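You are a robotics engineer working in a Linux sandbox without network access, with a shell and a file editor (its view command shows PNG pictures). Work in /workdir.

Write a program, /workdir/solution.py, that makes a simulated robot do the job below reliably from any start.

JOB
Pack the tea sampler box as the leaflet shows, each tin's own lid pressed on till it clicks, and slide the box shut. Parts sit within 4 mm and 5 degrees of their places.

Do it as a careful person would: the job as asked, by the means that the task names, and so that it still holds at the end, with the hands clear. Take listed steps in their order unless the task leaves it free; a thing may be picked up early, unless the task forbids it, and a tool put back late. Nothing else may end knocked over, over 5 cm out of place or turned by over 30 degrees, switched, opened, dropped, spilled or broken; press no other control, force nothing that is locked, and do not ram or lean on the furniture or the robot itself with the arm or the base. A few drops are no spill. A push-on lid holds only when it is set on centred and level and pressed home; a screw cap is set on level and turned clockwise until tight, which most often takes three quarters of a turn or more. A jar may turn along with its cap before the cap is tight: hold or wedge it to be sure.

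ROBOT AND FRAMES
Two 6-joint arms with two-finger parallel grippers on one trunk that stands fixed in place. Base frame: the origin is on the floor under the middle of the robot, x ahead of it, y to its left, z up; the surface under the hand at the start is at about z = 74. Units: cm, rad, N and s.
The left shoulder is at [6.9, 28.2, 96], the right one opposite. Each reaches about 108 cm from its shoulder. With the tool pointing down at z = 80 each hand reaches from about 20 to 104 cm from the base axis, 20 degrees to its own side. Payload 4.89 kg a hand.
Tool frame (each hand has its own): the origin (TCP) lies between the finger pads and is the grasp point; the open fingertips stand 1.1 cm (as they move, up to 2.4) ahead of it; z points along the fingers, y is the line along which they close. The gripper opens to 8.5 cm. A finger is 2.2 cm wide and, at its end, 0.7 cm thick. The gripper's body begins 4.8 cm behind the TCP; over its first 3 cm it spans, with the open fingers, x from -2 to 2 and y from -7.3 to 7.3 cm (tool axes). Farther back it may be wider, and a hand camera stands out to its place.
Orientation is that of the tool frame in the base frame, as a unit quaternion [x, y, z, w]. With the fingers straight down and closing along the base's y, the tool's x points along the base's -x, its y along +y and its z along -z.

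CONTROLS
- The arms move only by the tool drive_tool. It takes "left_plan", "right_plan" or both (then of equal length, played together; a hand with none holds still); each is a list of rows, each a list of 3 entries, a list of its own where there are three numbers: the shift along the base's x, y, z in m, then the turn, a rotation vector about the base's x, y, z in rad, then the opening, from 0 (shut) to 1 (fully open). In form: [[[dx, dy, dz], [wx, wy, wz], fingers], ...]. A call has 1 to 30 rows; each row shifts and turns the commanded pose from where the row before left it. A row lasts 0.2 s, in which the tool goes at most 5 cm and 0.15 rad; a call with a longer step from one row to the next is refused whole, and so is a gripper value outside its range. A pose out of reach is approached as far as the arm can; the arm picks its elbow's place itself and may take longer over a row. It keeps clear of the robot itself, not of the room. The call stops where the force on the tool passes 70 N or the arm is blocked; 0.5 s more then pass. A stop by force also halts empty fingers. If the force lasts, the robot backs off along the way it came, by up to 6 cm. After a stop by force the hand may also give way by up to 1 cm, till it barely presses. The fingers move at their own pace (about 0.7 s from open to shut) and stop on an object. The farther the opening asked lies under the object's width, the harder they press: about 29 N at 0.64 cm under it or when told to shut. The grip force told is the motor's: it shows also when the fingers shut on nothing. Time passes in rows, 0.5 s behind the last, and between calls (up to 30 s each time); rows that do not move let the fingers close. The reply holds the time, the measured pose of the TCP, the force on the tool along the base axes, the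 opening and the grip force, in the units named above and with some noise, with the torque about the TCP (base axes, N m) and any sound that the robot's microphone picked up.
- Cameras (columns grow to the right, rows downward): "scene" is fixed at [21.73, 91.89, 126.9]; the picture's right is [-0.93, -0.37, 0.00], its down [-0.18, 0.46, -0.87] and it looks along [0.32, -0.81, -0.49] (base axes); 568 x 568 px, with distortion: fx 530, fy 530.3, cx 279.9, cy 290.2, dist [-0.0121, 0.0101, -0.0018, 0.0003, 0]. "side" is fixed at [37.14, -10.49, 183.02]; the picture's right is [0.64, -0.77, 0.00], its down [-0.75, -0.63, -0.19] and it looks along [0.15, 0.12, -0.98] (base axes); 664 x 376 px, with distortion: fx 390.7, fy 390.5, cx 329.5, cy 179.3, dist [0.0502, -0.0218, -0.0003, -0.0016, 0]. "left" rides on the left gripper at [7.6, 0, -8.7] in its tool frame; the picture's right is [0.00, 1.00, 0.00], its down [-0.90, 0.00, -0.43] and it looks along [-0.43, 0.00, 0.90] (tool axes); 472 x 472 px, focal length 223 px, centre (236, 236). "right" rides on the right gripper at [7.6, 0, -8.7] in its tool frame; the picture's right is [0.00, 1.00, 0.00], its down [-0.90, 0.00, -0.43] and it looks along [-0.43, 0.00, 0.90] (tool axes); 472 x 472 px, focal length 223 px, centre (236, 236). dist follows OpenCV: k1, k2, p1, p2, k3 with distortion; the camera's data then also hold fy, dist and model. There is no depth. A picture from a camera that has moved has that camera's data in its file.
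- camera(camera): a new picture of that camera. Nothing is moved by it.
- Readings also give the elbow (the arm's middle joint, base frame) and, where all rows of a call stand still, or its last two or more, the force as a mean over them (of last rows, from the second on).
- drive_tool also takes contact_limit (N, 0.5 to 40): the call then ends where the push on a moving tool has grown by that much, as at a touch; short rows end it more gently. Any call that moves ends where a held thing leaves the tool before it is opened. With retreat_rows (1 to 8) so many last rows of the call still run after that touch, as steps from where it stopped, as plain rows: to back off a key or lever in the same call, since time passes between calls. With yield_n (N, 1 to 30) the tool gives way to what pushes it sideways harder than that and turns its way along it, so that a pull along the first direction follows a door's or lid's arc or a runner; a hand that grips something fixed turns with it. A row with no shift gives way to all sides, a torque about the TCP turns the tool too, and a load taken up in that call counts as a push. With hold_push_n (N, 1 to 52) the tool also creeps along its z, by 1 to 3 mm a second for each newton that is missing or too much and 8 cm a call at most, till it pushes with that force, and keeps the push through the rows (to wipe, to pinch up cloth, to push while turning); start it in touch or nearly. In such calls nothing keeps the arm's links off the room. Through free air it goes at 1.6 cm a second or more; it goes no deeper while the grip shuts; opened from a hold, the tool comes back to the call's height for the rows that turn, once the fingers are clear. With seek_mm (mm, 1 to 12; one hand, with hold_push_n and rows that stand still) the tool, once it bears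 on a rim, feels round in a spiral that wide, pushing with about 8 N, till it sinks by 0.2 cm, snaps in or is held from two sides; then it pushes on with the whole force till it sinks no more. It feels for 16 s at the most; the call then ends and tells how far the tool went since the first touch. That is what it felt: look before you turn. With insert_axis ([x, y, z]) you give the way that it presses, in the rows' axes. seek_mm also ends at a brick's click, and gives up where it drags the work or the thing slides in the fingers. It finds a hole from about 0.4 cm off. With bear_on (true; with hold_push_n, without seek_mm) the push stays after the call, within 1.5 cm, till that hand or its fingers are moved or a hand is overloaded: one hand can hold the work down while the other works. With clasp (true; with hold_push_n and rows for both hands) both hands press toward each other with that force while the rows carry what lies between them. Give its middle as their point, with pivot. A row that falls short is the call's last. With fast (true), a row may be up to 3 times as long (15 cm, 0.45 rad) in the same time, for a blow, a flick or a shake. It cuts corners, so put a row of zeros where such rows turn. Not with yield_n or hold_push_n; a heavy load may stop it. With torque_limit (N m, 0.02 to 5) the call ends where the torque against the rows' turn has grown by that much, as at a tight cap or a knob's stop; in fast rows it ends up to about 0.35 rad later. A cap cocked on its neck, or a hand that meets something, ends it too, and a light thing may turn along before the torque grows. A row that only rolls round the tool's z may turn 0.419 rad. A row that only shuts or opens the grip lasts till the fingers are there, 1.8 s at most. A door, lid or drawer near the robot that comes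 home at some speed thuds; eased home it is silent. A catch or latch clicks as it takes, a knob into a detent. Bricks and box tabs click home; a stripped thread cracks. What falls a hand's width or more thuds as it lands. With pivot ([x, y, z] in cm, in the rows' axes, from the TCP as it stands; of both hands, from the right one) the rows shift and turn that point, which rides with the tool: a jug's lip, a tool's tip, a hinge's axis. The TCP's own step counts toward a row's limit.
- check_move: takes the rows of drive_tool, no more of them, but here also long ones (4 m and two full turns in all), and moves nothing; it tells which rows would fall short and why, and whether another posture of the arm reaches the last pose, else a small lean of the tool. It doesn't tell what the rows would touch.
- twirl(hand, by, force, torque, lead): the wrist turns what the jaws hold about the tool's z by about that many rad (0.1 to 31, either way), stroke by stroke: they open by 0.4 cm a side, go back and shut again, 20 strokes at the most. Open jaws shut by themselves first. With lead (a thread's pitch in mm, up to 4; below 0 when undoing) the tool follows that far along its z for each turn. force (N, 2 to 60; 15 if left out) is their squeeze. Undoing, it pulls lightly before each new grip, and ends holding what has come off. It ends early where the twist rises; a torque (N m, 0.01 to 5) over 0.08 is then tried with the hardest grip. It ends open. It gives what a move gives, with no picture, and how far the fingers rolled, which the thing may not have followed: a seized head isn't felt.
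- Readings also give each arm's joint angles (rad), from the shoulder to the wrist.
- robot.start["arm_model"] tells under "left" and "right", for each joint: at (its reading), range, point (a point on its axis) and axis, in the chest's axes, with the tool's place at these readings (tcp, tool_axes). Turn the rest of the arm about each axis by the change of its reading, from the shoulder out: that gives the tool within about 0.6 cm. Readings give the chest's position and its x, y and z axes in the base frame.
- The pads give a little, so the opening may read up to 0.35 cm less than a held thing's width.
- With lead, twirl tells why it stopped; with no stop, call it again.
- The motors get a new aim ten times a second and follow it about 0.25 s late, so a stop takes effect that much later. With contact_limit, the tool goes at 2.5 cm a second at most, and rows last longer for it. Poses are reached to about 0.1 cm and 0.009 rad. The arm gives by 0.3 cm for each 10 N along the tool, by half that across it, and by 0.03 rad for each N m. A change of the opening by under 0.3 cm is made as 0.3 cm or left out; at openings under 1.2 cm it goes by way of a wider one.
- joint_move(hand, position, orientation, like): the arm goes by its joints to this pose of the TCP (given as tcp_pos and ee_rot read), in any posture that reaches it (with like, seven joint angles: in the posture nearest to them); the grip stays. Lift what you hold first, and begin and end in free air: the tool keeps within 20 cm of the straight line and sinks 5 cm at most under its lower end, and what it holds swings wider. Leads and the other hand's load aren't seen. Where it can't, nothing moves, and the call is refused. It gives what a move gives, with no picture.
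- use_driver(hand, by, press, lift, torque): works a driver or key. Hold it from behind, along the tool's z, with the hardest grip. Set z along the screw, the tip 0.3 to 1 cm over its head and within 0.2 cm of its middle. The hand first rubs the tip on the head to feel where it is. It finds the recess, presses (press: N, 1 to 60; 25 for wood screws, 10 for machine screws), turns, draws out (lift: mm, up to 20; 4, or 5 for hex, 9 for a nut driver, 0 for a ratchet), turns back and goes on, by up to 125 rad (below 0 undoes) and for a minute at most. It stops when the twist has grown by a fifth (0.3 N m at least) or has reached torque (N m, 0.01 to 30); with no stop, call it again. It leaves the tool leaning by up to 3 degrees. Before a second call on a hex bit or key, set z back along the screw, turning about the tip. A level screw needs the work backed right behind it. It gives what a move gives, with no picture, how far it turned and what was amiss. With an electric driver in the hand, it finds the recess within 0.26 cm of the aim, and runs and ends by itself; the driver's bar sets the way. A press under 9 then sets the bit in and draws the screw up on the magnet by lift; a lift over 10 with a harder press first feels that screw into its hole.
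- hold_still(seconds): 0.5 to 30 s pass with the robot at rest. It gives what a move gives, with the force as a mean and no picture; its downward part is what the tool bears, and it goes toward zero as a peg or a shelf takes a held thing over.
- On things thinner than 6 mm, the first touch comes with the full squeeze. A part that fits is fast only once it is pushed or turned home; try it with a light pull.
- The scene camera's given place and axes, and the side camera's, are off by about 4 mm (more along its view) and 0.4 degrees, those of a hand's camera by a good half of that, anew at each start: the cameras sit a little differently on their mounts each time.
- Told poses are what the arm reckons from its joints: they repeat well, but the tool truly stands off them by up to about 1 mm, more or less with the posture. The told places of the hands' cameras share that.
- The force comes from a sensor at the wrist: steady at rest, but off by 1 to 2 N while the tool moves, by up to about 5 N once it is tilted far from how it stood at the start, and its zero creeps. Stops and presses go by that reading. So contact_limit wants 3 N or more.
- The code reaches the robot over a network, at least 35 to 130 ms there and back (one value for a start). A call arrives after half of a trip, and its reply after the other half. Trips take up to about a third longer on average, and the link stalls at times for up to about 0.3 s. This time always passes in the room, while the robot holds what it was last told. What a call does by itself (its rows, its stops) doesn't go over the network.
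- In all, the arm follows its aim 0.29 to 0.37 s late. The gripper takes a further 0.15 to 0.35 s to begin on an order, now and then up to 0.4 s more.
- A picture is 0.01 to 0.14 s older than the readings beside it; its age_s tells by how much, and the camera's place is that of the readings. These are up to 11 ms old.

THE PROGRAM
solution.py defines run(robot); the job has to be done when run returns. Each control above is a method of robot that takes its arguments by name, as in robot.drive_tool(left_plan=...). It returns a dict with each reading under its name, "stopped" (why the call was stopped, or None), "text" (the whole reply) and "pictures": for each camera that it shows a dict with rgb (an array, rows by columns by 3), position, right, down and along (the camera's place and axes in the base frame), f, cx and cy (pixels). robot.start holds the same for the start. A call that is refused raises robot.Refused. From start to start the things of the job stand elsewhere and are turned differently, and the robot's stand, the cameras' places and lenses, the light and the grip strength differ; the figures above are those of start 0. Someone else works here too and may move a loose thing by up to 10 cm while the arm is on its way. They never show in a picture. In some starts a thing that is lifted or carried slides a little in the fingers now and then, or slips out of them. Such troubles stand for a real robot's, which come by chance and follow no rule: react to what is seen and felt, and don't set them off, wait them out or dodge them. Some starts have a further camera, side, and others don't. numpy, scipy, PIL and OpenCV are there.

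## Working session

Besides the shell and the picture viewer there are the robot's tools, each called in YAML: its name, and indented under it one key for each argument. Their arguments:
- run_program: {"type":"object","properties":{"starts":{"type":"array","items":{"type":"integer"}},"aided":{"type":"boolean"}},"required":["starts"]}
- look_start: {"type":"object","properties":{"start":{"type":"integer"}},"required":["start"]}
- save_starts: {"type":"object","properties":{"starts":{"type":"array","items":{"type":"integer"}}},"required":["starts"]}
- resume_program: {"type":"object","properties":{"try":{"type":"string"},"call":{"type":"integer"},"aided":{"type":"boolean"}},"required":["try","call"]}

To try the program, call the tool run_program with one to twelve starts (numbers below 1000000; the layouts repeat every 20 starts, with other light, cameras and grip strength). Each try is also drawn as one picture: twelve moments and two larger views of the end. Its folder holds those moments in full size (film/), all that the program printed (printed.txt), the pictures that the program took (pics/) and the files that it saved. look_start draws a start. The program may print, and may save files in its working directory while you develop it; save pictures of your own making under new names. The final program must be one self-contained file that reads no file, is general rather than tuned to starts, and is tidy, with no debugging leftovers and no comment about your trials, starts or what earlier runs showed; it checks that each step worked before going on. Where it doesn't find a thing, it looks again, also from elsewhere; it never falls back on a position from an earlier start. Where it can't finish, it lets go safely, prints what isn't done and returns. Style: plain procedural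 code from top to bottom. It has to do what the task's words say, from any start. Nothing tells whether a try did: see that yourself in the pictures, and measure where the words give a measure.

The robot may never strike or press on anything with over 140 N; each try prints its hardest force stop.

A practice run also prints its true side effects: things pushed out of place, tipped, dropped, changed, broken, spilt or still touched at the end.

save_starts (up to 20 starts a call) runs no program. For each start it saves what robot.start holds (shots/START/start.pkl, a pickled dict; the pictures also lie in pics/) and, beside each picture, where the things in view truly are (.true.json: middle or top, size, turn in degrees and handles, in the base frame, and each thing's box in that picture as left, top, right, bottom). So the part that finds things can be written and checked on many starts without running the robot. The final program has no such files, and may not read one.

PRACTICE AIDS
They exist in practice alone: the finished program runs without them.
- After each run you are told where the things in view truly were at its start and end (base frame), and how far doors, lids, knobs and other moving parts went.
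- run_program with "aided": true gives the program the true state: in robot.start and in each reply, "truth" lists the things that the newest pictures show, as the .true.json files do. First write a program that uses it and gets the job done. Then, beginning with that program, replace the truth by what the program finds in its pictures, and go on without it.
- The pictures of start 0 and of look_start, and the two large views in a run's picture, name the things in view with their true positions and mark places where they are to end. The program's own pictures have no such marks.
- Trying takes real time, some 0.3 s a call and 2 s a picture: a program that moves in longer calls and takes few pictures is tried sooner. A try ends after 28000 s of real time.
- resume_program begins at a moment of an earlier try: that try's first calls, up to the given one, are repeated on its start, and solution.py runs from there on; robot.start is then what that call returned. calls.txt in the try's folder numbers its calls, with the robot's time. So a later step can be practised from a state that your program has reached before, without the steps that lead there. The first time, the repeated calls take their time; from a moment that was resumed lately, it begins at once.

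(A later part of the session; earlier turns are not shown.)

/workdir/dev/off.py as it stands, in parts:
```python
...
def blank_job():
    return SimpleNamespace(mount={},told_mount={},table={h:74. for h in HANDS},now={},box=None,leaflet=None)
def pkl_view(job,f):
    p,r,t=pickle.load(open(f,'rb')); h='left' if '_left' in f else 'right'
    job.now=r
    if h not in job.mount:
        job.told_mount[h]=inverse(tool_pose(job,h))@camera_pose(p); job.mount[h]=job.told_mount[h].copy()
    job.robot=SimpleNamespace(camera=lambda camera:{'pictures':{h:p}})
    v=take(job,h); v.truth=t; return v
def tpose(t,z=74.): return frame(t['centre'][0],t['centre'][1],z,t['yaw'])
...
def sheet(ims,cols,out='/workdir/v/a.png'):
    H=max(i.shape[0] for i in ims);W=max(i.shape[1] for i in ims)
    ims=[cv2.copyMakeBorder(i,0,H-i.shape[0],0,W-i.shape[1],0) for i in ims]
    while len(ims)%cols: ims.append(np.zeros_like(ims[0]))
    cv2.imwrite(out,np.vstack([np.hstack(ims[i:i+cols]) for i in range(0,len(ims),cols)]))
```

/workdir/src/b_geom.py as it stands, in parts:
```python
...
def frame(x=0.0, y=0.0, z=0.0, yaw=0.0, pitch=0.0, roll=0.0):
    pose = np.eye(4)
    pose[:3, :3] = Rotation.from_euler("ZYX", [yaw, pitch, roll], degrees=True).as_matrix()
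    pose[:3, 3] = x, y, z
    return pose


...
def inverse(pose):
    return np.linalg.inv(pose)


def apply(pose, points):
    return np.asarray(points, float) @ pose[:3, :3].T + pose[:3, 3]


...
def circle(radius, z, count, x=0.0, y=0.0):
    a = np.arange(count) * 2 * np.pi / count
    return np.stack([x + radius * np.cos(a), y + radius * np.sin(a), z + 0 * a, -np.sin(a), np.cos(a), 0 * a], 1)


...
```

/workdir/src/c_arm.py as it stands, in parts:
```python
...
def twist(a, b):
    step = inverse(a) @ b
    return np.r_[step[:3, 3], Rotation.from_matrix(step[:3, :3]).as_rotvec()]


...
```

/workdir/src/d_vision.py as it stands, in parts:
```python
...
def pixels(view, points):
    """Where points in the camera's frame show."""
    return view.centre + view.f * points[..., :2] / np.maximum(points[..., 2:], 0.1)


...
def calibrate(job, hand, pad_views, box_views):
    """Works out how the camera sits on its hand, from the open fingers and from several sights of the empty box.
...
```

```bash
cd /workdir && ls && for f in src/*.py; do echo "=== $f"; cat $f; done
```

```text
ba.py
dev
geo.py
lib0.py
m1.py
m2.py
m3.py
m4.py
m5.py
m6.py
mont.py
pics
runs
shots
solution.py
src
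start0
summ.py
t_cal.py
v
=== src/a_head.py
"""Packs the tea sampler box in the leaflet's order: dividers, tins, their lids, scoop, sliding lid.

Lengths are in cm, angles in degrees, poses are 4 x 4 matrices. The right hand fits the wooden parts and the left
hand the tins and their lids ("caps"). Everything is located by matching the parts' edges in the hand cameras.
"""
from types import SimpleNamespace

import cv2
import numpy as np
from scipy.optimize import linear_sum_assignment
from scipy.spatial.transform import Rotation

HANDS = ("left", "right")
ARM_FOOT = {"left": (6.0, 42.0), "right": (6.0, -42.0)}
FULL_OPENING = 8.53
TRAVEL = 15.0

# The box's frame lies on the table under its middle; x points to the end where the lid slides in.
FLOOR, LEDGE, RIM = 0.6, 5.2, 6.2
INNER_X, INNER_Y = 10.9, 5.6
LONG_SEAT = -1.7
SHORT_SEATS = (-5.3, 0.5, 6.3)
CELLS = {"rooibos": (-8.2, 2.9), "blue pea": (-8.2, -2.9), "mint": (-2.4, 2.9), "fennel": (-2.4, -2.9),
         "hibiscus": (3.4, 2.9), "cacao": (3.4, -2.9)}
DIVIDER_HEIGHT, LONG_HALF, SHORT_HALF = 3.6, 9.15, 5.55
TIN_HEIGHT, CAP_HEIGHT = 3.9, 1.2


class Trouble(Exception):
    """A step that did not work."""


=== src/b_geom.py
# ---------------------------------------------------------------- geometry

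def frame(x=0.0, y=0.0, z=0.0, yaw=0.0, pitch=0.0, roll=0.0):
    pose = np.eye(4)
    pose[:3, :3] = Rotation.from_euler("ZYX", [yaw, pitch, roll], degrees=True).as_matrix()
    pose[:3, 3] = x, y, z
    return pose


def nudge(step):
    """The pose for a shift and a rotation vector (rad)."""
    pose = np.eye(4)
    pose[:3, :3] = cv2.Rodrigues(np.asarray(step[3:6], float))[0]
    pose[:3, 3] = step[:3]
    return pose


def inverse(pose):
    return np.linalg.inv(pose)


def apply(pose, points):
    return np.asarray(points, float) @ pose[:3, :3].T + pose[:3, 3]


def raised(pose, height):
    return frame(z=height) @ pose


def wrap(angle):
    return (angle + 180.0) % 360.0 - 180.0


def yaw_of(pose):
    return np.degrees(np.arctan2(pose[1, 0], pose[0, 0]))


def tilt_of(pose):
    return np.degrees(np.arccos(np.clip(pose[2, 2], -1, 1)))


def apart(a, b):
    return np.linalg.norm(a[:2, 3] - b[:2, 3])


DOWN = frame(pitch=180.0)


def tool_at(x, y, z, yaw=0.0):
    """The tool pointing down; its camera looks towards yaw."""
    return frame(x, y, z, yaw) @ DOWN


def heading(tool):
    return yaw_of(tool @ DOWN)


def tip_length(width):
    """How far the fingertips stand ahead of the TCP at this opening."""
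    return float(np.interp(width, [0.0, 1.5, 3.0, 4.85, 6.5, FULL_OPENING], [2.40, 2.43, 2.36, 2.14, 1.77, 1.1]))


# ---------------------------------------------------------------- shapes: edges to look for, blocks that hide them

def line(a, b, count):
    a, b = np.array(a, float), np.array(b, float)
    points = a + np.outer((np.arange(count) + 0.5) / count, b - a)
    return np.hstack([points, np.tile((b - a) / np.linalg.norm(b - a), (count, 1))])


def circle(radius, z, count, x=0.0, y=0.0):
    a = np.arange(count) * 2 * np.pi / count
    return np.stack([x + radius * np.cos(a), y + radius * np.sin(a), z + 0 * a, -np.sin(a), np.cos(a), 0 * a], 1)


def mirrored(*edges):
    """The edges and their mirror images in y."""
    edges = np.vstack(edges)
    return np.vstack([edges, edges * [1, -1, 1, 1, -1, 1]])


def shape(edges, blocks=()):
    return SimpleNamespace(edges=np.vstack(edges), blocks=np.array(blocks, float).reshape(-1, 6))


def box_shape(spots):
    edges = [mirrored(line((-11.5, 6.38, RIM), (11.5, 6.38, RIM), 44), line((-11.1, 5.6, RIM), (10.7, 5.6, RIM), 30),
                      line((11.68, 6.38, 0.5), (11.68, 6.38, 6), 8), line((-11.68, 6.38, 0.5), (-11.68, 6.38, 6), 8)),
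             line((-11.68, -6.2, RIM), (-11.68, 6.2, RIM), 30), line((-11.3, -5.4, RIM), (-11.3, 5.4, RIM), 12),
             line((11.68, -5.8, 5.18), (11.68, 5.8, 5.18), 30), line((10.9, -5.4, 5.18), (10.9, 5.4, 5.18), 18)]
    edges += [circle(2.1, 0.67, 28, *CELLS[name]) for name in spots]
    blocks = [(-11.7, 11.7, 5.6, 6.4, 0, RIM), (-11.7, 11.7, -6.4, -5.6, 0, RIM),
              (10.9, 11.7, -6.4, 6.4, 0, LEDGE), (-11.7, -10.9, -6.4, 6.4, 0, LEDGE), (-11.7, -11.3, -6.4, 6.4, 0, RIM)]
    return shape(edges, blocks)


def divider_shape(half, slots=()):
    """The frame lies at the middle of the lower edge."""
    top = DIVIDER_HEIGHT
    ends = [-half] + [slot + side for slot in slots for side in (-0.25, 0.25)] + [half]
    edges = [line((x, -0.13, top), (x, 0.13, top), 4) for x in ends]
    edges += [line((x, -0.13, 0), (x, 0.13, 0), 2) for x in (-half, half)]
    edges += [mirrored(line((a + 0.1, 0.2, top), (b - 0.1, 0.2, top), int(2 * (b - a))))
              for a, b in zip(ends[::2], ends[1::2])]
    edges += [mirrored(line((x, 0.2, 0.3), (x, 0.2, top - 0.3), 5)) for x in (-half, half)]
    return shape(edges, [(-half, half, -0.2, 0.2, 0, top)])


def gripper_blocks(width):
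    inner, outer, tip = width / 2 - 0.25, width / 2 + 1.5, tip_length(width)
    return np.array([(-1.25, 1.25, inner, outer, -4, tip + 0.1), (-1.25, 1.25, -outer, -inner, -4, tip + 0.1),
                     (-2.0, 2.0, inner - 1, 8, -9, tip - 3.6), (-2.0, 2.0, -8, 1 - inner, -9, tip - 3.6),
                     (-4.0, 2.6, -8, 8, -9, -4.6)])


EMPTY_BOX, FILLED_BOX = box_shape([name for name in CELLS if name != "cacao"]), box_shape([])
LONG = divider_shape(LONG_HALF, [seat - LONG_SEAT for seat in SHORT_SEATS])
SHORT = divider_shape(SHORT_HALF)
OPEN_PADS = shape([mirrored(line((1.1, 4.22, 0.70), (1.1, 4.80, 0.70), 5), line((0.8, 4.11, 0.69), (-0.5, 4.11, 0.69), 6),
                            line((-0.78, 4.11, 0.2), (-0.78, 4.11, -2.4), 10), line((1.1, 4.4, 0.3), (1.1, 4.4, -2.5), 8),
                            line((1.1, 4.91, 0.5), (1.1, 4.91, -0.1), 3))])


=== src/c_arm.py
# ---------------------------------------------------------------- moving

def tool_pose(job, hand):
    pose = frame(*job.now[hand + "_tcp_pos"])
    pose[:3, :3] = Rotation.from_quat(job.now[hand + "_ee_rot"]).as_matrix()
    return pose


def opening(job, hand):
    return job.now[hand + "_gripper_width"]


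def wrist_angle(hand, tool):
    """The tool's turn against its arm; the wrist allows about 170 degrees either way."""
    x, y = tool[:2, 3] - ARM_FOOT[hand]
    return wrap(heading(tool) - np.degrees(np.arctan2(y, x)))


def between(hand, a, b, share):
    """A pose on the straight way from a to b, turning the way round that the wrist can."""
    turn = wrap(heading(b) - heading(a))
    turn += 360.0 * round((wrist_angle(hand, b) - wrist_angle(hand, a) - turn) / 360.0)
    lean = Rotation.from_matrix((frame(yaw=-turn) @ b)[:3, :3] @ a[:3, :3].T).as_rotvec()
    pose = frame(yaw=turn * share) @ nudge(np.r_[0, 0, 0, lean * share]) @ a
    pose[:3, 3] = a[:3, 3] + share * (b[:3, 3] - a[:3, 3])
    return pose


def difference(a, b):
    """The shift (cm) and the turn (rad) from pose a to pose b, along the base's axes."""
    return b[:3, 3] - a[:3, 3], Rotation.from_matrix(b[:3, :3] @ a[:3, :3].T).as_rotvec()


def stretch(hand, a, b, step):
    """Poses, one a row, from a to b; long ways begin and end slowly."""
    turn = 8 * np.linalg.norm(difference(a, between(hand, a, b, 1 / 8))[1])
    count = max(1, int(np.ceil(max(np.linalg.norm(b[:3, 3] - a[:3, 3]) / step, turn / 0.14))))
    speeds = [0.5] + [1.0] * (count - 1) + [0.5] if count > 2 and step > 1 else [1.0] * count
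    return [between(hand, a, b, share) for share in np.cumsum(speeds) / sum(speeds)]


def play(job, plans, **options):
    """Drives the hands through their lists of poses. Returns why it stopped, or None."""
    count = max(len(poses) for poses in plans.values())
    plans = {hand: [job.aim[hand]] + poses + poses[-1:] * (count - len(poses)) for hand, poses in plans.items()}
    for first in range(0, count, 30):
        parts = {hand: poses[first:first + 31] for hand, poses in plans.items()}
        rows = {hand + "_plan": [[(shift / 100).tolist(), turn.tolist(), job.fingers[hand] / FULL_OPENING]
                                 for shift, turn in map(difference, poses, poses[1:])] for hand, poses in parts.items()}
        job.now = job.robot.drive_tool(**rows, **options)
        job.sounds += sounds_in(job.now)
        for hand, poses in parts.items():
            job.aim[hand] = halted_aim(poses, tool_pose(job, hand)) if job.now["stopped"] else poses[-1]
        if job.now["stopped"]:
            return job.now["stopped"]
    return None


def sounds_in(reply):
    return [text for text in reply["text"].lower().splitlines() if "sound" in text or "heard" in text]


def halted_aim(poses, reached):
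    """Where on its rows the commanded pose was left by a stop."""
    fine = [between("left", a, b, share) if wrap(heading(a) - heading(b)) == 0 else a @ nudge(share * twist(a, b))
            for a, b in zip(poses, poses[1:]) for share in np.linspace(0, 1, 11)]
    gaps = [np.linalg.norm(np.concatenate(difference(pose, reached)) * [1, 1, 1, 5, 5, 5]) for pose in fine]
    return fine[int(np.argmin(gaps))] if min(gaps) < 0.3 else reached


def twist(a, b):
    step = inverse(a) @ b
    return np.r_[step[:3, 3], Rotation.from_matrix(step[:3, :3]).as_rotvec()]


def route(job, hand, goals, step):
    poses = [job.aim[hand]]
    for goal in goals:
        poses += stretch(hand, poses[-1], goal, step)
    return poses[1:]


def move(job, hand, *goals, step=4.0):
    """Through free air; the hand has to arrive."""
    for _ in range(3):
        stopped = play(job, {hand: route(job, hand, goals, step)})
        if stopped:
            raise Trouble(f"the {hand} hand was stopped: {stopped}")
        shift, turn = difference(tool_pose(job, hand), goals[-1])
        if np.linalg.norm(shift) < 0.3 and np.linalg.norm(turn) < 0.02:
            return
        play(job, {hand: [job.aim[hand]] * 2})
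        job.aim[hand], goals = tool_pose(job, hand), goals[-1:]
    raise Trouble(f"the {hand} hand cannot reach its goal")


def settle(job, hand, goal, within=0.035):
    """Ends a move in free air by taking out what the joints' dead band leaves."""
    move(job, hand, goal, step=2.0)
    for _ in range(4):
        shift = goal[:3, 3] - tool_pose(job, hand)[:3, 3]
        if np.linalg.norm(shift[:2]) < within:
            break
        play(job, {hand: [frame(*(0.6 * shift)) @ job.aim[hand]]})
        job.aim[hand] = frame(*(-0.3 * shift)) @ job.aim[hand]


def feel(job, hand, *goals, limit=4.0, step=0.4):
    """Moves gently. Returns True if something was touched on the way."""
    return play(job, {hand: route(job, hand, goals, step)}, contact_limit=limit) is not None


def set_fingers(job, hand, width):
    job.fingers[hand] = float(np.clip(width, 0.0, FULL_OPENING))
    play(job, {hand: [job.aim[hand]] * 3})
    return opening(job, hand)


def force(job, hand):
    """The mean force on the resting tool."""
    play(job, {hand: [job.aim[hand]] * 2})
    return np.array(job.now.get(hand + "_mean force", job.now[hand + "_ft_force"]))


def rise(job, hand, height=TRAVEL):
    gap = job.table[hand] + height - job.aim[hand][2, 3]
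    if gap > 0.2:
        move(job, hand, raised(job.aim[hand], gap))


def travel(job, hand, goal, step=4.0):
    """Up, across above the things on the table, and down."""
    start, safe = job.aim[hand], job.table[hand] + TRAVEL
    goals = [raised(pose, safe - pose[2, 3]) for pose in (start, goal) if pose[2, 3] < safe - 0.5]
    move(job, hand, *goals, goal, step=step)


def park(job, hand):
    side = 1 if hand == "left" else -1
    travel(job, hand, tool_at(42.0, side * 45.0, job.table[hand] + 30.0))


=== src/d_vision.py
# ---------------------------------------------------------------- seeing

def camera_pose(picture):
    axes = np.array([picture["right"], picture["down"], picture["along"]], float).T
    pose = frame(*picture["position"])
    pose[:3, :3] = Rotation.from_matrix(axes).as_matrix()
    return pose


def take(job, hand):
    """A picture from a hand's camera, with the tool's pose and opening at that moment."""
    picture = job.robot.camera(camera=hand)["pictures"][hand]
    return SimpleNamespace(hand=hand, rgb=cv2.GaussianBlur(np.asarray(picture["rgb"], np.float32), (0, 0), 0.7),
                           tool=camera_pose(picture) @ inverse(job.told_mount[hand]), width=opening(job, hand),
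                           f=picture["f"], centre=np.array([picture["cx"], picture["cy"]]) - 0.5)


def eye(job, view):
    return view.tool @ job.mount[view.hand]


def pixels(view, points):
    """Where points in the camera's frame show."""
    return view.centre + view.f * points[..., :2] / np.maximum(points[..., 2:], 0.1)


def sample(image, at):
    at = np.asarray(at, np.float32)
    return cv2.remap(image, at[..., 0], at[..., 1], cv2.INTER_CUBIC, borderMode=cv2.BORDER_REPLICATE)


def hidden(origin, points, blocks):
    """Which points the blocks hide from an eye at origin."""
    rays = origin - points
    rays[np.abs(rays) < 1e-9] = 1e-9
    low = (blocks[None, :, 0::2] + 0.04 - points[:, None]) / rays[:, None]
    high = (blocks[None, :, 1::2] - 0.04 - points[:, None]) / rays[:, None]
    enter, leave = np.minimum(low, high).max(2), np.maximum(low, high).min(2)
    return ((leave > enter) & (leave > 0) & (enter < 1)).any(1)


def in_sight(job, view, points, covers=()):
    """Which points (base frame) the picture shows. Covers are pairs of a pose and blocks."""
    camera = eye(job, view)
    at = pixels(view, apply(inverse(camera), points))
    seen = (at.min(1) > 5) & (at.max(1) < len(view.rgb) - 6)
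    for pose, blocks in [(view.tool, gripper_blocks(view.width)), *covers]:
        seen &= ~hidden(apply(inverse(pose), camera[:3, 3]), apply(inverse(pose), points), blocks)
    return seen


def edges_in_sight(job, view, thing, pose, covers=()):
    return thing.edges[in_sight(job, view, apply(pose, thing.edges[:, :3]), [(pose, thing.blocks), *covers])]


def find_edges(view, to_camera, edges, reach):
    """Looks across each edge for the step in colour. Returns its pixel, the normal there and a weight."""
    at = pixels(view, apply(to_camera, edges[:, :3]))
    along = pixels(view, apply(to_camera, edges[:, :3] + 0.02 * edges[:, 3:])) - at
    along /= np.linalg.norm(along, axis=1, keepdims=True) + 1e-9
    normal = along[:, ::-1] * [1, -1]
    offsets = np.arange(-reach - 1, reach + 1.01, 0.25)
    across = at[:, None] + offsets[None, :, None] * normal[:, None]
    profile = sum(sample(view.rgb, across + k * along[:, None]) for k in (-1.2, 0, 1.2)) / 3
    slope, offsets = np.linalg.norm(profile[:, 4:] - profile[:, :-4], axis=2), offsets[3:-3]
    before, middle, after = slope[:, :-2], slope[:, 1:-1], slope[:, 2:]
    score = np.where((middle > before) & (middle >= after), middle * np.exp(-0.85 * (offsets / reach) ** 2), 0)
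    best = np.arange(len(at)), score.argmax(1)
    vertex = (before[best] - after[best]) / (2 * (before[best] - 2 * middle[best] + after[best]) - 1e-6)
    found = at + (offsets[best[1]] + 0.25 * np.clip(vertex, -0.5, 0.5))[:, None] * normal
    return found, normal, np.where(score[best] > 2.5, np.minimum(1.0, middle[best] / 14), 0) ** 2


def align(terms, layout, spread, reaches):
    """Finds the unknowns that lay edges onto pictures. Terms are pairs of a view and edges; layout(unknowns) gives
    each term's transform into its camera. Returns the unknowns and, for each term, which edges are confirmed."""
    spread, x = np.array(spread, float), np.zeros(len(spread))
    for reach in reaches:
        found = [find_edges(view, to_camera, edges, reach)
                 for (view, edges), to_camera in zip(terms, layout(x * spread))]
        strength = np.concatenate([weights for _, _, weights in found])

        def misses(guess):
            return np.concatenate([((pixels(view, apply(to_camera, edges[:, :3])) - at) * normal).sum(1) for
                                   (view, edges), to_camera, (at, normal, _) in zip(terms, layout(guess * spread), found)])

        slopes = np.stack([(misses(x + 0.01 * unit) - misses(x)) / 0.01 for unit in np.eye(len(x))], 1)
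        for _ in range(5):
            miss = misses(x)
            weighted = slopes.T * strength / (1 + (miss / (0.28 * reach)) ** 2)
            x = x - np.linalg.solve(weighted @ slopes + 0.5 * np.eye(len(x)), weighted @ miss + 0.5 * x)
    confirmed = (np.abs(misses(x)) < 0.8) & (strength > 0.1)
    return x * spread, np.split(confirmed, np.cumsum([len(edges) for _, edges in terms])[:-1])


def fit(job, views, thing, pose, spread, reaches=(4, 2.5, 1.5), covers=()):
    """Refines a thing's pose. Spread tells how far each shift and turn (rad), in its own frame, may be off.
    Returns the pose and the share of its edges that the pictures confirm."""
    terms = [(view, edges_in_sight(job, view, thing, pose, covers)) for view in views]
    terms = [(view, edges) for view, edges in terms if len(edges) >= 6]
    if not terms:
        return pose, 0.0
    to_cameras = [inverse(eye(job, view)) @ pose for view, _ in terms]
    step, confirmed = align(terms, lambda x: [to_camera @ nudge(x) for to_camera in to_cameras], spread, reaches)
    return pose @ nudge(step), float(np.concatenate(confirmed).mean())


def viewpoint(point, height, yaw, ahead=9.0):
    """The tool pose whose camera, that high above the point, sees it so many degrees ahead of straight down."""
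    return tool_at(*point[:2], point[2] + height - 8.7, yaw) @ frame(x=height * np.tan(np.radians(ahead)) - 7.6)


def look(job, hand, tool):
    travel(job, hand, tool)
    play(job, {hand: [tool]})
    return take(job, hand)


def calibrate(job, hand, pad_views, box_views):
    """Works out how the camera sits on its hand, from the open fingers and from several sights of the empty box.
    Returns the share of the box's edges that are confirmed."""
    terms = [(view, OPEN_PADS.edges) for view in pad_views + box_views]
    pads, mount, box = len(terms), job.mount[hand], job.box
    terms += [(view, edges_in_sight(job, view, EMPTY_BOX, box)) for view in box_views]

    def layout(x):
        to_camera = inverse(mount @ nudge(x[:6]))
        placed = box @ nudge([*x[6:9], 0, 0, x[9]])
        return [to_camera] * pads + [to_camera @ inverse(view.tool) @ placed for view in box_views]

    spread = [0.3, 0.3, 0.4, 0.004, 0.004, 0.004, 1.0, 1.0, 1.0, 0.05]
    x, confirmed = align(terms, layout, spread, (7, 5, 3.5, 2.5, 1.5, 1.5))
    job.mount[hand] = mount @ nudge(x[:6])
    if box_views:
        job.box = box @ nudge([*x[6:9], 0, 0, x[9]])
        job.table[hand] = job.box[2, 3]
    return float(np.concatenate(confirmed[pads:] or confirmed).mean())
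```

```bash
cd /workdir && cat dev/off.py && cat t_cal.py && cat lib0.py && ls runs | head -50 && ls dev
```

```text
# offline helpers: load the sources and turn saved pictures into views
import glob,pickle,json,sys,os
exec(''.join(open(f).read() for f in sorted(glob.glob('/workdir/src/*.py'))))
def blank_job():
    return SimpleNamespace(mount={},told_mount={},table={h:74. for h in HANDS},now={},box=None,leaflet=None)
def pkl_view(job,f):
    p,r,t=pickle.load(open(f,'rb')); h='left' if '_left' in f else 'right'
    job.now=r
    if h not in job.mount:
        job.told_mount[h]=inverse(tool_pose(job,h))@camera_pose(p); job.mount[h]=job.told_mount[h].copy()
    job.robot=SimpleNamespace(camera=lambda camera:{'pictures':{h:p}})
    v=take(job,h); v.truth=t; return v
def tpose(t,z=74.): return frame(t['centre'][0],t['centre'][1],z,t['yaw'])
def draw(job,view,items,scale=2,crop=None,gam=0.7):
    im=(255*(np.clip(view.rgb[:,:,::-1],0,255)/255)**gam).astype(np.uint8); x0,y0,x1,y1=crop or (0,0,472,400)
    im=cv2.resize(im[y0:y1,x0:x1],None,fx=scale,fy=scale,interpolation=cv2.INTER_CUBIC)
    for k,(th,pose) in enumerate(items):
        e=edges_in_sight(job,view,th,pose)
        for a in (pixels(view,apply(inverse(eye(job,view))@pose,e[:,:3]))-[x0,y0]+.5)*scale-.5:
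            cv2.circle(im,(int(a[0]*4),int(a[1]*4)),3,[(0,255,0),(255,0,255),(255,255,0),(0,0,255)][k%4],-1,cv2.LINE_AA,2)
    return im
def sheet(ims,cols,out='/workdir/v/a.png'):
    H=max(i.shape[0] for i in ims);W=max(i.shape[1] for i in ims)
    ims=[cv2.copyMakeBorder(i,0,H-i.shape[0],0,W-i.shape[1],0) for i in ims]
    while len(ims)%cols: ims.append(np.zeros_like(ims[0]))
    cv2.imwrite(out,np.vstack([np.hstack(ims[i:i+cols]) for i in range(0,len(ims),cols)]))
exec(open('dev/off.py').read())
import time
rows=[]
for d in sorted(glob.glob('runs/00[456]_start*')):
  for h in HANDS:
    job=blank_job(); ov=[pkl_view(job,f'{d}/ov_{h}{k}.pkl') for k in range(3)]; V=[pkl_view(job,f'{d}/cal_{h}{k}.pkl') for k in range(6)]
    t=tpose([t for t in V[0].truth if t['name']=='sampler box'][0]); job.box=t@frame(.3,-.3,0,1)
    t0=time.process_time()
    a=calibrate(job,h,ov,[]); m0=job.mount[h]
    job.box,s=fit(job,V[:1],EMPTY_BOX,job.box,[1,1,1,0,0,.05],(6,4,2.5,1.5))
    b=calibrate(job,h,ov,V[:4] if 0 else [V[0],V[1],V[2],V[3]]); t1=time.process_time()-t0
    per=[twist(job.box,fit(job,[v],EMPTY_BOX,job.box,[.3,.3,0,0,0,.02])[0]) for v in V]
    per2=[twist(job.box,fit(job,[v],FILLED_BOX,job.box,[.3,.3,0,0,0,.02])[0]) for v in V]
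    rows.append(np.r_[a,s,b,twist(t,job.box)[[0,1,2,5]],twist(m0,job.mount[h]),np.std(per,0)[[0,1,5]],np.array(per2)[1,[0,1,5]]-np.array(per)[1,[0,1,5]],t1])
rows=np.array(rows); np.set_printoptions(linewidth=200,precision=4,suppress=True)
for n,r in zip('pad s b bx by bz byaw mx my mz rx ry rz sx sy syaw fx fy fyaw t'.split(),rows.T): print(n,np.array([r.mean(),r.std(),r.min(),r.max()]))
import numpy as np, cv2, pickle
from scipy.spatial.transform import Rotation as Rot
S={}
def note(r):
    S['r']=r; return r
def pose(h):
    r=S['r']; return np.array(r[h+'_tcp_pos'],float), Rot.from_quat(r[h+'_ee_rot']).as_matrix()
def down(yaw=0.,pitch=0.,roll=0.):
    # yaw about z (deg); pitch>0 tips the fingers away from the camera side (forward at yaw 0)
    return (Rot.from_euler('z',yaw,degrees=True)*Rot.from_euler('y',-pitch,degrees=True)*Rot.from_euler('x',roll,degrees=True)*Rot.from_quat([0,1,0,0])).as_matrix()
def go(robot,h,p,R,g,step=4.5,**kw):
    p0,R0=pose(h)
    d=np.array(p,float)-p0; w=Rot.from_matrix(R@R0.T).as_rotvec()
    n=int(max(1,np.ceil(np.linalg.norm(d)/step),np.ceil(np.linalg.norm(w)/0.14)))
    rows=[[list(d/n/100),list(w/n),g] for i in range(n)]
    for i in range(0,n,30):
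        r=note(robot.drive_tool(**{h+'_plan':rows[i:i+30]},**kw))
        if r['stopped']: print('stopped',r['stopped']); break
    return r
def snap(robot,h,name):
    r=robot.camera(camera=h); p=r['pictures'][h]
    pickle.dump((p,{k:v for k,v in S['r'].items() if k!='pictures' and k!='truth'},r.get('truth')),open(name+'.pkl','wb'))
    cv2.imwrite(name+'.png',p['rgb'][:,:,::-1]); return p
def look(robot,h,target,dist,yaw,pitch,name,row=140,g=1):
    R=down(yaw,pitch)
    al=R@np.array([-0.4306,0,0.9025]); dn=R@np.array([-0.9025,0,-0.4306])
    ray=al+dn*(row-236)/223.4; ray/=np.linalg.norm(ray)
    c=np.array(target,float)-ray*dist
    go(robot,h,c-R@np.array([7.6,0,-8.7]),R,g)
    return snap(robot,h,name)
002_start0
003_start0
004_start21
004_start24
005_start20
005_start22
005_start23
005_start25
005_start26
005_start27
005_start28
005_start29
005_start30
006_start31
006_start32
006_start33
006_start34
006_start35
006_start36
006_start37
006_start38
006_start39
007_start0
008_start0
off.py
```

```bash
cd /workdir && cat > t_cal2.py <<'EOF'
exec(open('dev/off.py').read())
np.set_printoptions(linewidth=200,precision=4,suppress=True)
for d in sorted(glob.glob('runs/00[456]_start*')):
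  for h in HANDS:
    job=blank_job(); ov=[pkl_view(job,f'{d}/ov_{h}{k}.pkl') for k in range(3)]; V=[pkl_view(job,f'{d}/cal_{h}{k}.pkl') for k in range(6)]
    t=tpose([t for t in V[0].truth if t['name']=='sampler box'][0]); job.box=t@frame(.3,-.3,0,1)
    a=calibrate(job,h,ov,[]); m0=job.mount[h]
    job.box,s=fit(job,V[:1],EMPTY_BOX,job.box,[1,1,1,0,0,.05],(6,4,2.5,1.5))
    b=calibrate(job,h,ov,V[:4])
    print(d[-7:],h,round(a,2),round(s,2),round(b,2),twist(job.told_mount[h],job.mount[h]),twist(t,job.box)[[0,1,2,5]])
EOF
python3 t_cal2.py
```

```text
start21 left 0.86 0.96 0.94 [ 0.0787 -0.1233 -0.0307  0.0004  0.0055  0.0027] [-0.0809 -0.0818 -0.0231  0.    ]
start21 right 0.97 0.99 0.96 [-0.2372 -0.0373 -0.2894 -0.0017  0.0025  0.0036] [-0.0124  0.0286 -0.0393  0.0041]
start24 left 0.95 0.98 0.97 [ 0.0919  0.1166 -0.0198  0.0033 -0.0033  0.0058] [ 0.0436 -0.0514 -0.0179 -0.0053]
start24 right 0.98 0.97 0.93 [ 0.0311  0.0302  0.037  -0.0004 -0.0004 -0.0058] [ 0.0025 -0.0352  0.0274 -0.0007]
start20 left 0.97 0.99 0.99 [-0.0277 -0.0745  0.1957  0.0023  0.0046 -0.0083] [ 0.0867 -0.03    0.0766  0.0048]
start20 right 1.0 1.0 0.99 [-0.0485  0.0076  0.52    0.0034  0.0025  0.0006] [ 0.1049 -0.0029 -0.0321 -0.0001]
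start22 left 0.91 0.91 0.92 [ 0.1016  0.0925 -0.251   0.0033 -0.0019  0.0058] [-0.0624  0.0148 -0.0617 -0.0067]
start22 right 0.95 0.93 0.94 [ 0.0016  0.1114 -0.2463 -0.002   0.0002 -0.0023] [-0.0385  0.0881  0.0039 -0.0032]
start23 left 0.99 0.98 0.99 [ 0.2175  0.0461  0.3345 -0.0012 -0.0001 -0.0031] [-0.0384 -0.0293 -0.0314  0.0033]
start23 right 0.99 0.97 0.99 [ 0.0756 -0.0618 -0.0914 -0.0004 -0.0059 -0.0012] [ 0.0122 -0.0156  0.0625  0.0041]
start25 left 0.98 0.99 0.96 [-0.0988  0.096   0.2598 -0.0022 -0.0008 -0.0008] [0.0313 0.0024 0.0376 0.0069]
start25 right 0.99 0.99 0.99 [-0.0015 -0.1353 -0.1001 -0.004   0.0034 -0.003 ] [0.0519 0.0199 0.1096 0.0117]
start26 left 0.93 0.98 0.97 [-0.1123  0.0239  0.4297  0.0037  0.0013 -0.0024] [-0.0737 -0.0153  0.0011 -0.0047]
start26 right 0.98 0.99 0.99 [-0.2287  0.1662  0.2116  0.0062 -0.0038  0.0053] [-0.1488  0.0135  0.0709 -0.0063]
start27 left 0.99 0.98 0.95 [ 0.197   0.019   0.0047 -0.0016 -0.0007 -0.004 ] [ 0.0522 -0.0495  0.0219  0.0001]
start27 right 0.97 0.99 0.99 [ 0.0335  0.2382  0.2912  0.0042 -0.0025 -0.0008] [ 0.0492 -0.059   0.0605 -0.0019]
start28 left 0.99 0.99 0.95 [ 0.113  -0.0527  0.0168 -0.0007 -0.0008  0.002 ] [-0.0326 -0.0386  0.0581 -0.0003]
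start28 right 0.99 0.99 0.93 [-0.0312  0.0362 -0.3719 -0.0031  0.0006 -0.0036] [-0.0823  0.0108 -0.0451  0.0052]
start29 left 1.0 1.0 1.0 [ 0.1613 -0.0278  0.2714 -0.0036 -0.0041  0.0043] [0.0479 0.0149 0.0041 0.0045]
start29 right 0.99 0.99 0.99 [ 0.1744 -0.0596 -0.0259 -0.0023 -0.0013  0.0044] [0.0001 0.0584 0.0537 0.0057]
start30 left 0.97 0.96 0.96 [ 0.0469 -0.0432  0.0449  0.0002  0.0022 -0.0047] [-0.0806 -0.0158  0.0093 -0.0018]
start30 right 0.99 0.99 0.97 [-0.134   0.0148  0.2113  0.0004 -0.0008 -0.0038] [-0.0355  0.0188  0.0564  0.0026]
start31 left 0.96 0.98 0.97 [-0.3433  0.0722  0.1888  0.0009  0.0004 -0.0012] [ 0.0334  0.0297 -0.0211  0.0068]
start31 right 0.96 0.99 0.98 [ 0.1006 -0.0448 -0.1016 -0.0041  0.0011 -0.0042] [0.0188 0.1042 0.0444 0.008 ]
start32 left 0.98 1.0 1.0 [0.1787 0.0824 0.0155 0.0003 0.0009 0.0052] [-0.0374 -0.0447 -0.0003  0.0064]
start32 right 0.98 1.0 1.0 [ 0.2212  0.0003 -0.0656 -0.0046 -0.0038 -0.0005] [-0.1424 -0.039   0.054  -0.0001]
start33 left 0.97 0.95 0.96 [-0.0805  0.0896  0.1306 -0.0004 -0.0004  0.0009] [-0.024  -0.0084 -0.1004  0.0026]
start33 right 0.95 0.95 0.93 [ 0.0941 -0.1289  0.0582 -0.0051 -0.0004  0.0044] [ 0.0371  0.0577 -0.0482  0.002 ]
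start34 left 0.97 0.99 0.98 [-0.0279  0.1546 -0.2377 -0.0007 -0.0042 -0.0028] [-0.0994  0.0004 -0.0933 -0.0018]
start34 right 0.97 0.97 0.98 [ 0.0661  0.1593 -0.5037 -0.006   0.003  -0.    ] [-0.0259  0.0193 -0.0401  0.0003]
start35 left 0.99 0.99 0.99 [-0.1089  0.0828 -0.5813  0.0006 -0.0011  0.0004] [ 0.0203  0.0567 -0.0332  0.0034]
start35 right 0.95 0.99 0.96 [-0.0382  0.1905 -0.0764  0.0003 -0.0023  0.0004] [ 0.056   0.0859 -0.0699  0.003 ]
start36 left 0.97 0.98 0.99 [-0.0251 -0.1516  0.0061  0.0048 -0.0014 -0.0006] [-0.0034 -0.0369  0.0593  0.0015]
start36 right 0.98 0.97 0.98 [-0.0409 -0.0071 -0.5987  0.0036 -0.0046  0.0051] [-0.0236 -0.1108  0.0567 -0.0044]
start37 left 0.98 0.98 0.99 [ 0.0341  0.2122 -0.1693 -0.0012  0.0022 -0.003 ] [-0.0379  0.0913  0.1169  0.0015]
start37 right 1.0 0.98 0.99 [-0.3201 -0.0587 -0.1717  0.0011  0.0024 -0.0025] [ 0.1197  0.0113 -0.0631  0.0039]
start38 left 0.96 0.99 0.96 [-0.1141  0.0671 -0.2949  0.0016 -0.0007  0.0067] [ 0.1055 -0.009   0.0399 -0.0061]
start38 right 0.97 0.99 0.97 [-0.1057  0.175   0.1042  0.0047 -0.0024  0.0029] [ 0.0209 -0.001   0.0527 -0.0084]
start39 left 0.99 0.99 0.99 [-0.1573 -0.2388  0.0132  0.0023 -0.0031 -0.0006] [ 0.0093 -0.0513  0.0716  0.0059]
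start39 right 0.42 0.53 0.55 [ 0.3433 -0.3769  0.4268  0.002  -0.0034  0.0163] [-0.4067 -0.2979 -0.6663 -0.0109]
```

View /workdir/start0/pics/000_scene.png

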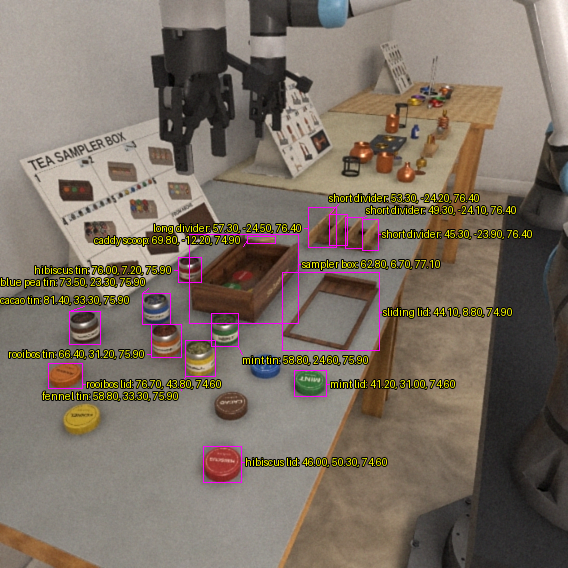

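```bash
cd /workdir && cat > t1.py <<'EOF'
exec(open('dev/off.py').read())
ims=[]
for d,h in (('runs/006_start39','right'),('runs/004_start21','left')):
    job=blank_job(); ov=[pkl_view(job,f'{d}/ov_{h}{k}.pkl') for k in range(3)]
    v=ov[1]
    im=(255*(np.clip(v.rgb[:,:,::-1],0,255)/255)**.5).astype(np.uint8)
    im=cv2.resize(im[250:472,90:382],None,fx=3,fy=3,interpolation=cv2.INTER_CUBIC)
    for a in (pixels(v,apply(inverse(job.mount[h]),OPEN_PADS.edges[:,:3]))-[90,250]+.5)*3-.5:
        cv2.circle(im,(int(a[0]*4),int(a[1]*4)),5,(0,255,0),-1,cv2.LINE_AA,2)
    ims.append(im)
sheet(ims,2)
EOF
python3 t1.py
```

```text
(no output)
```

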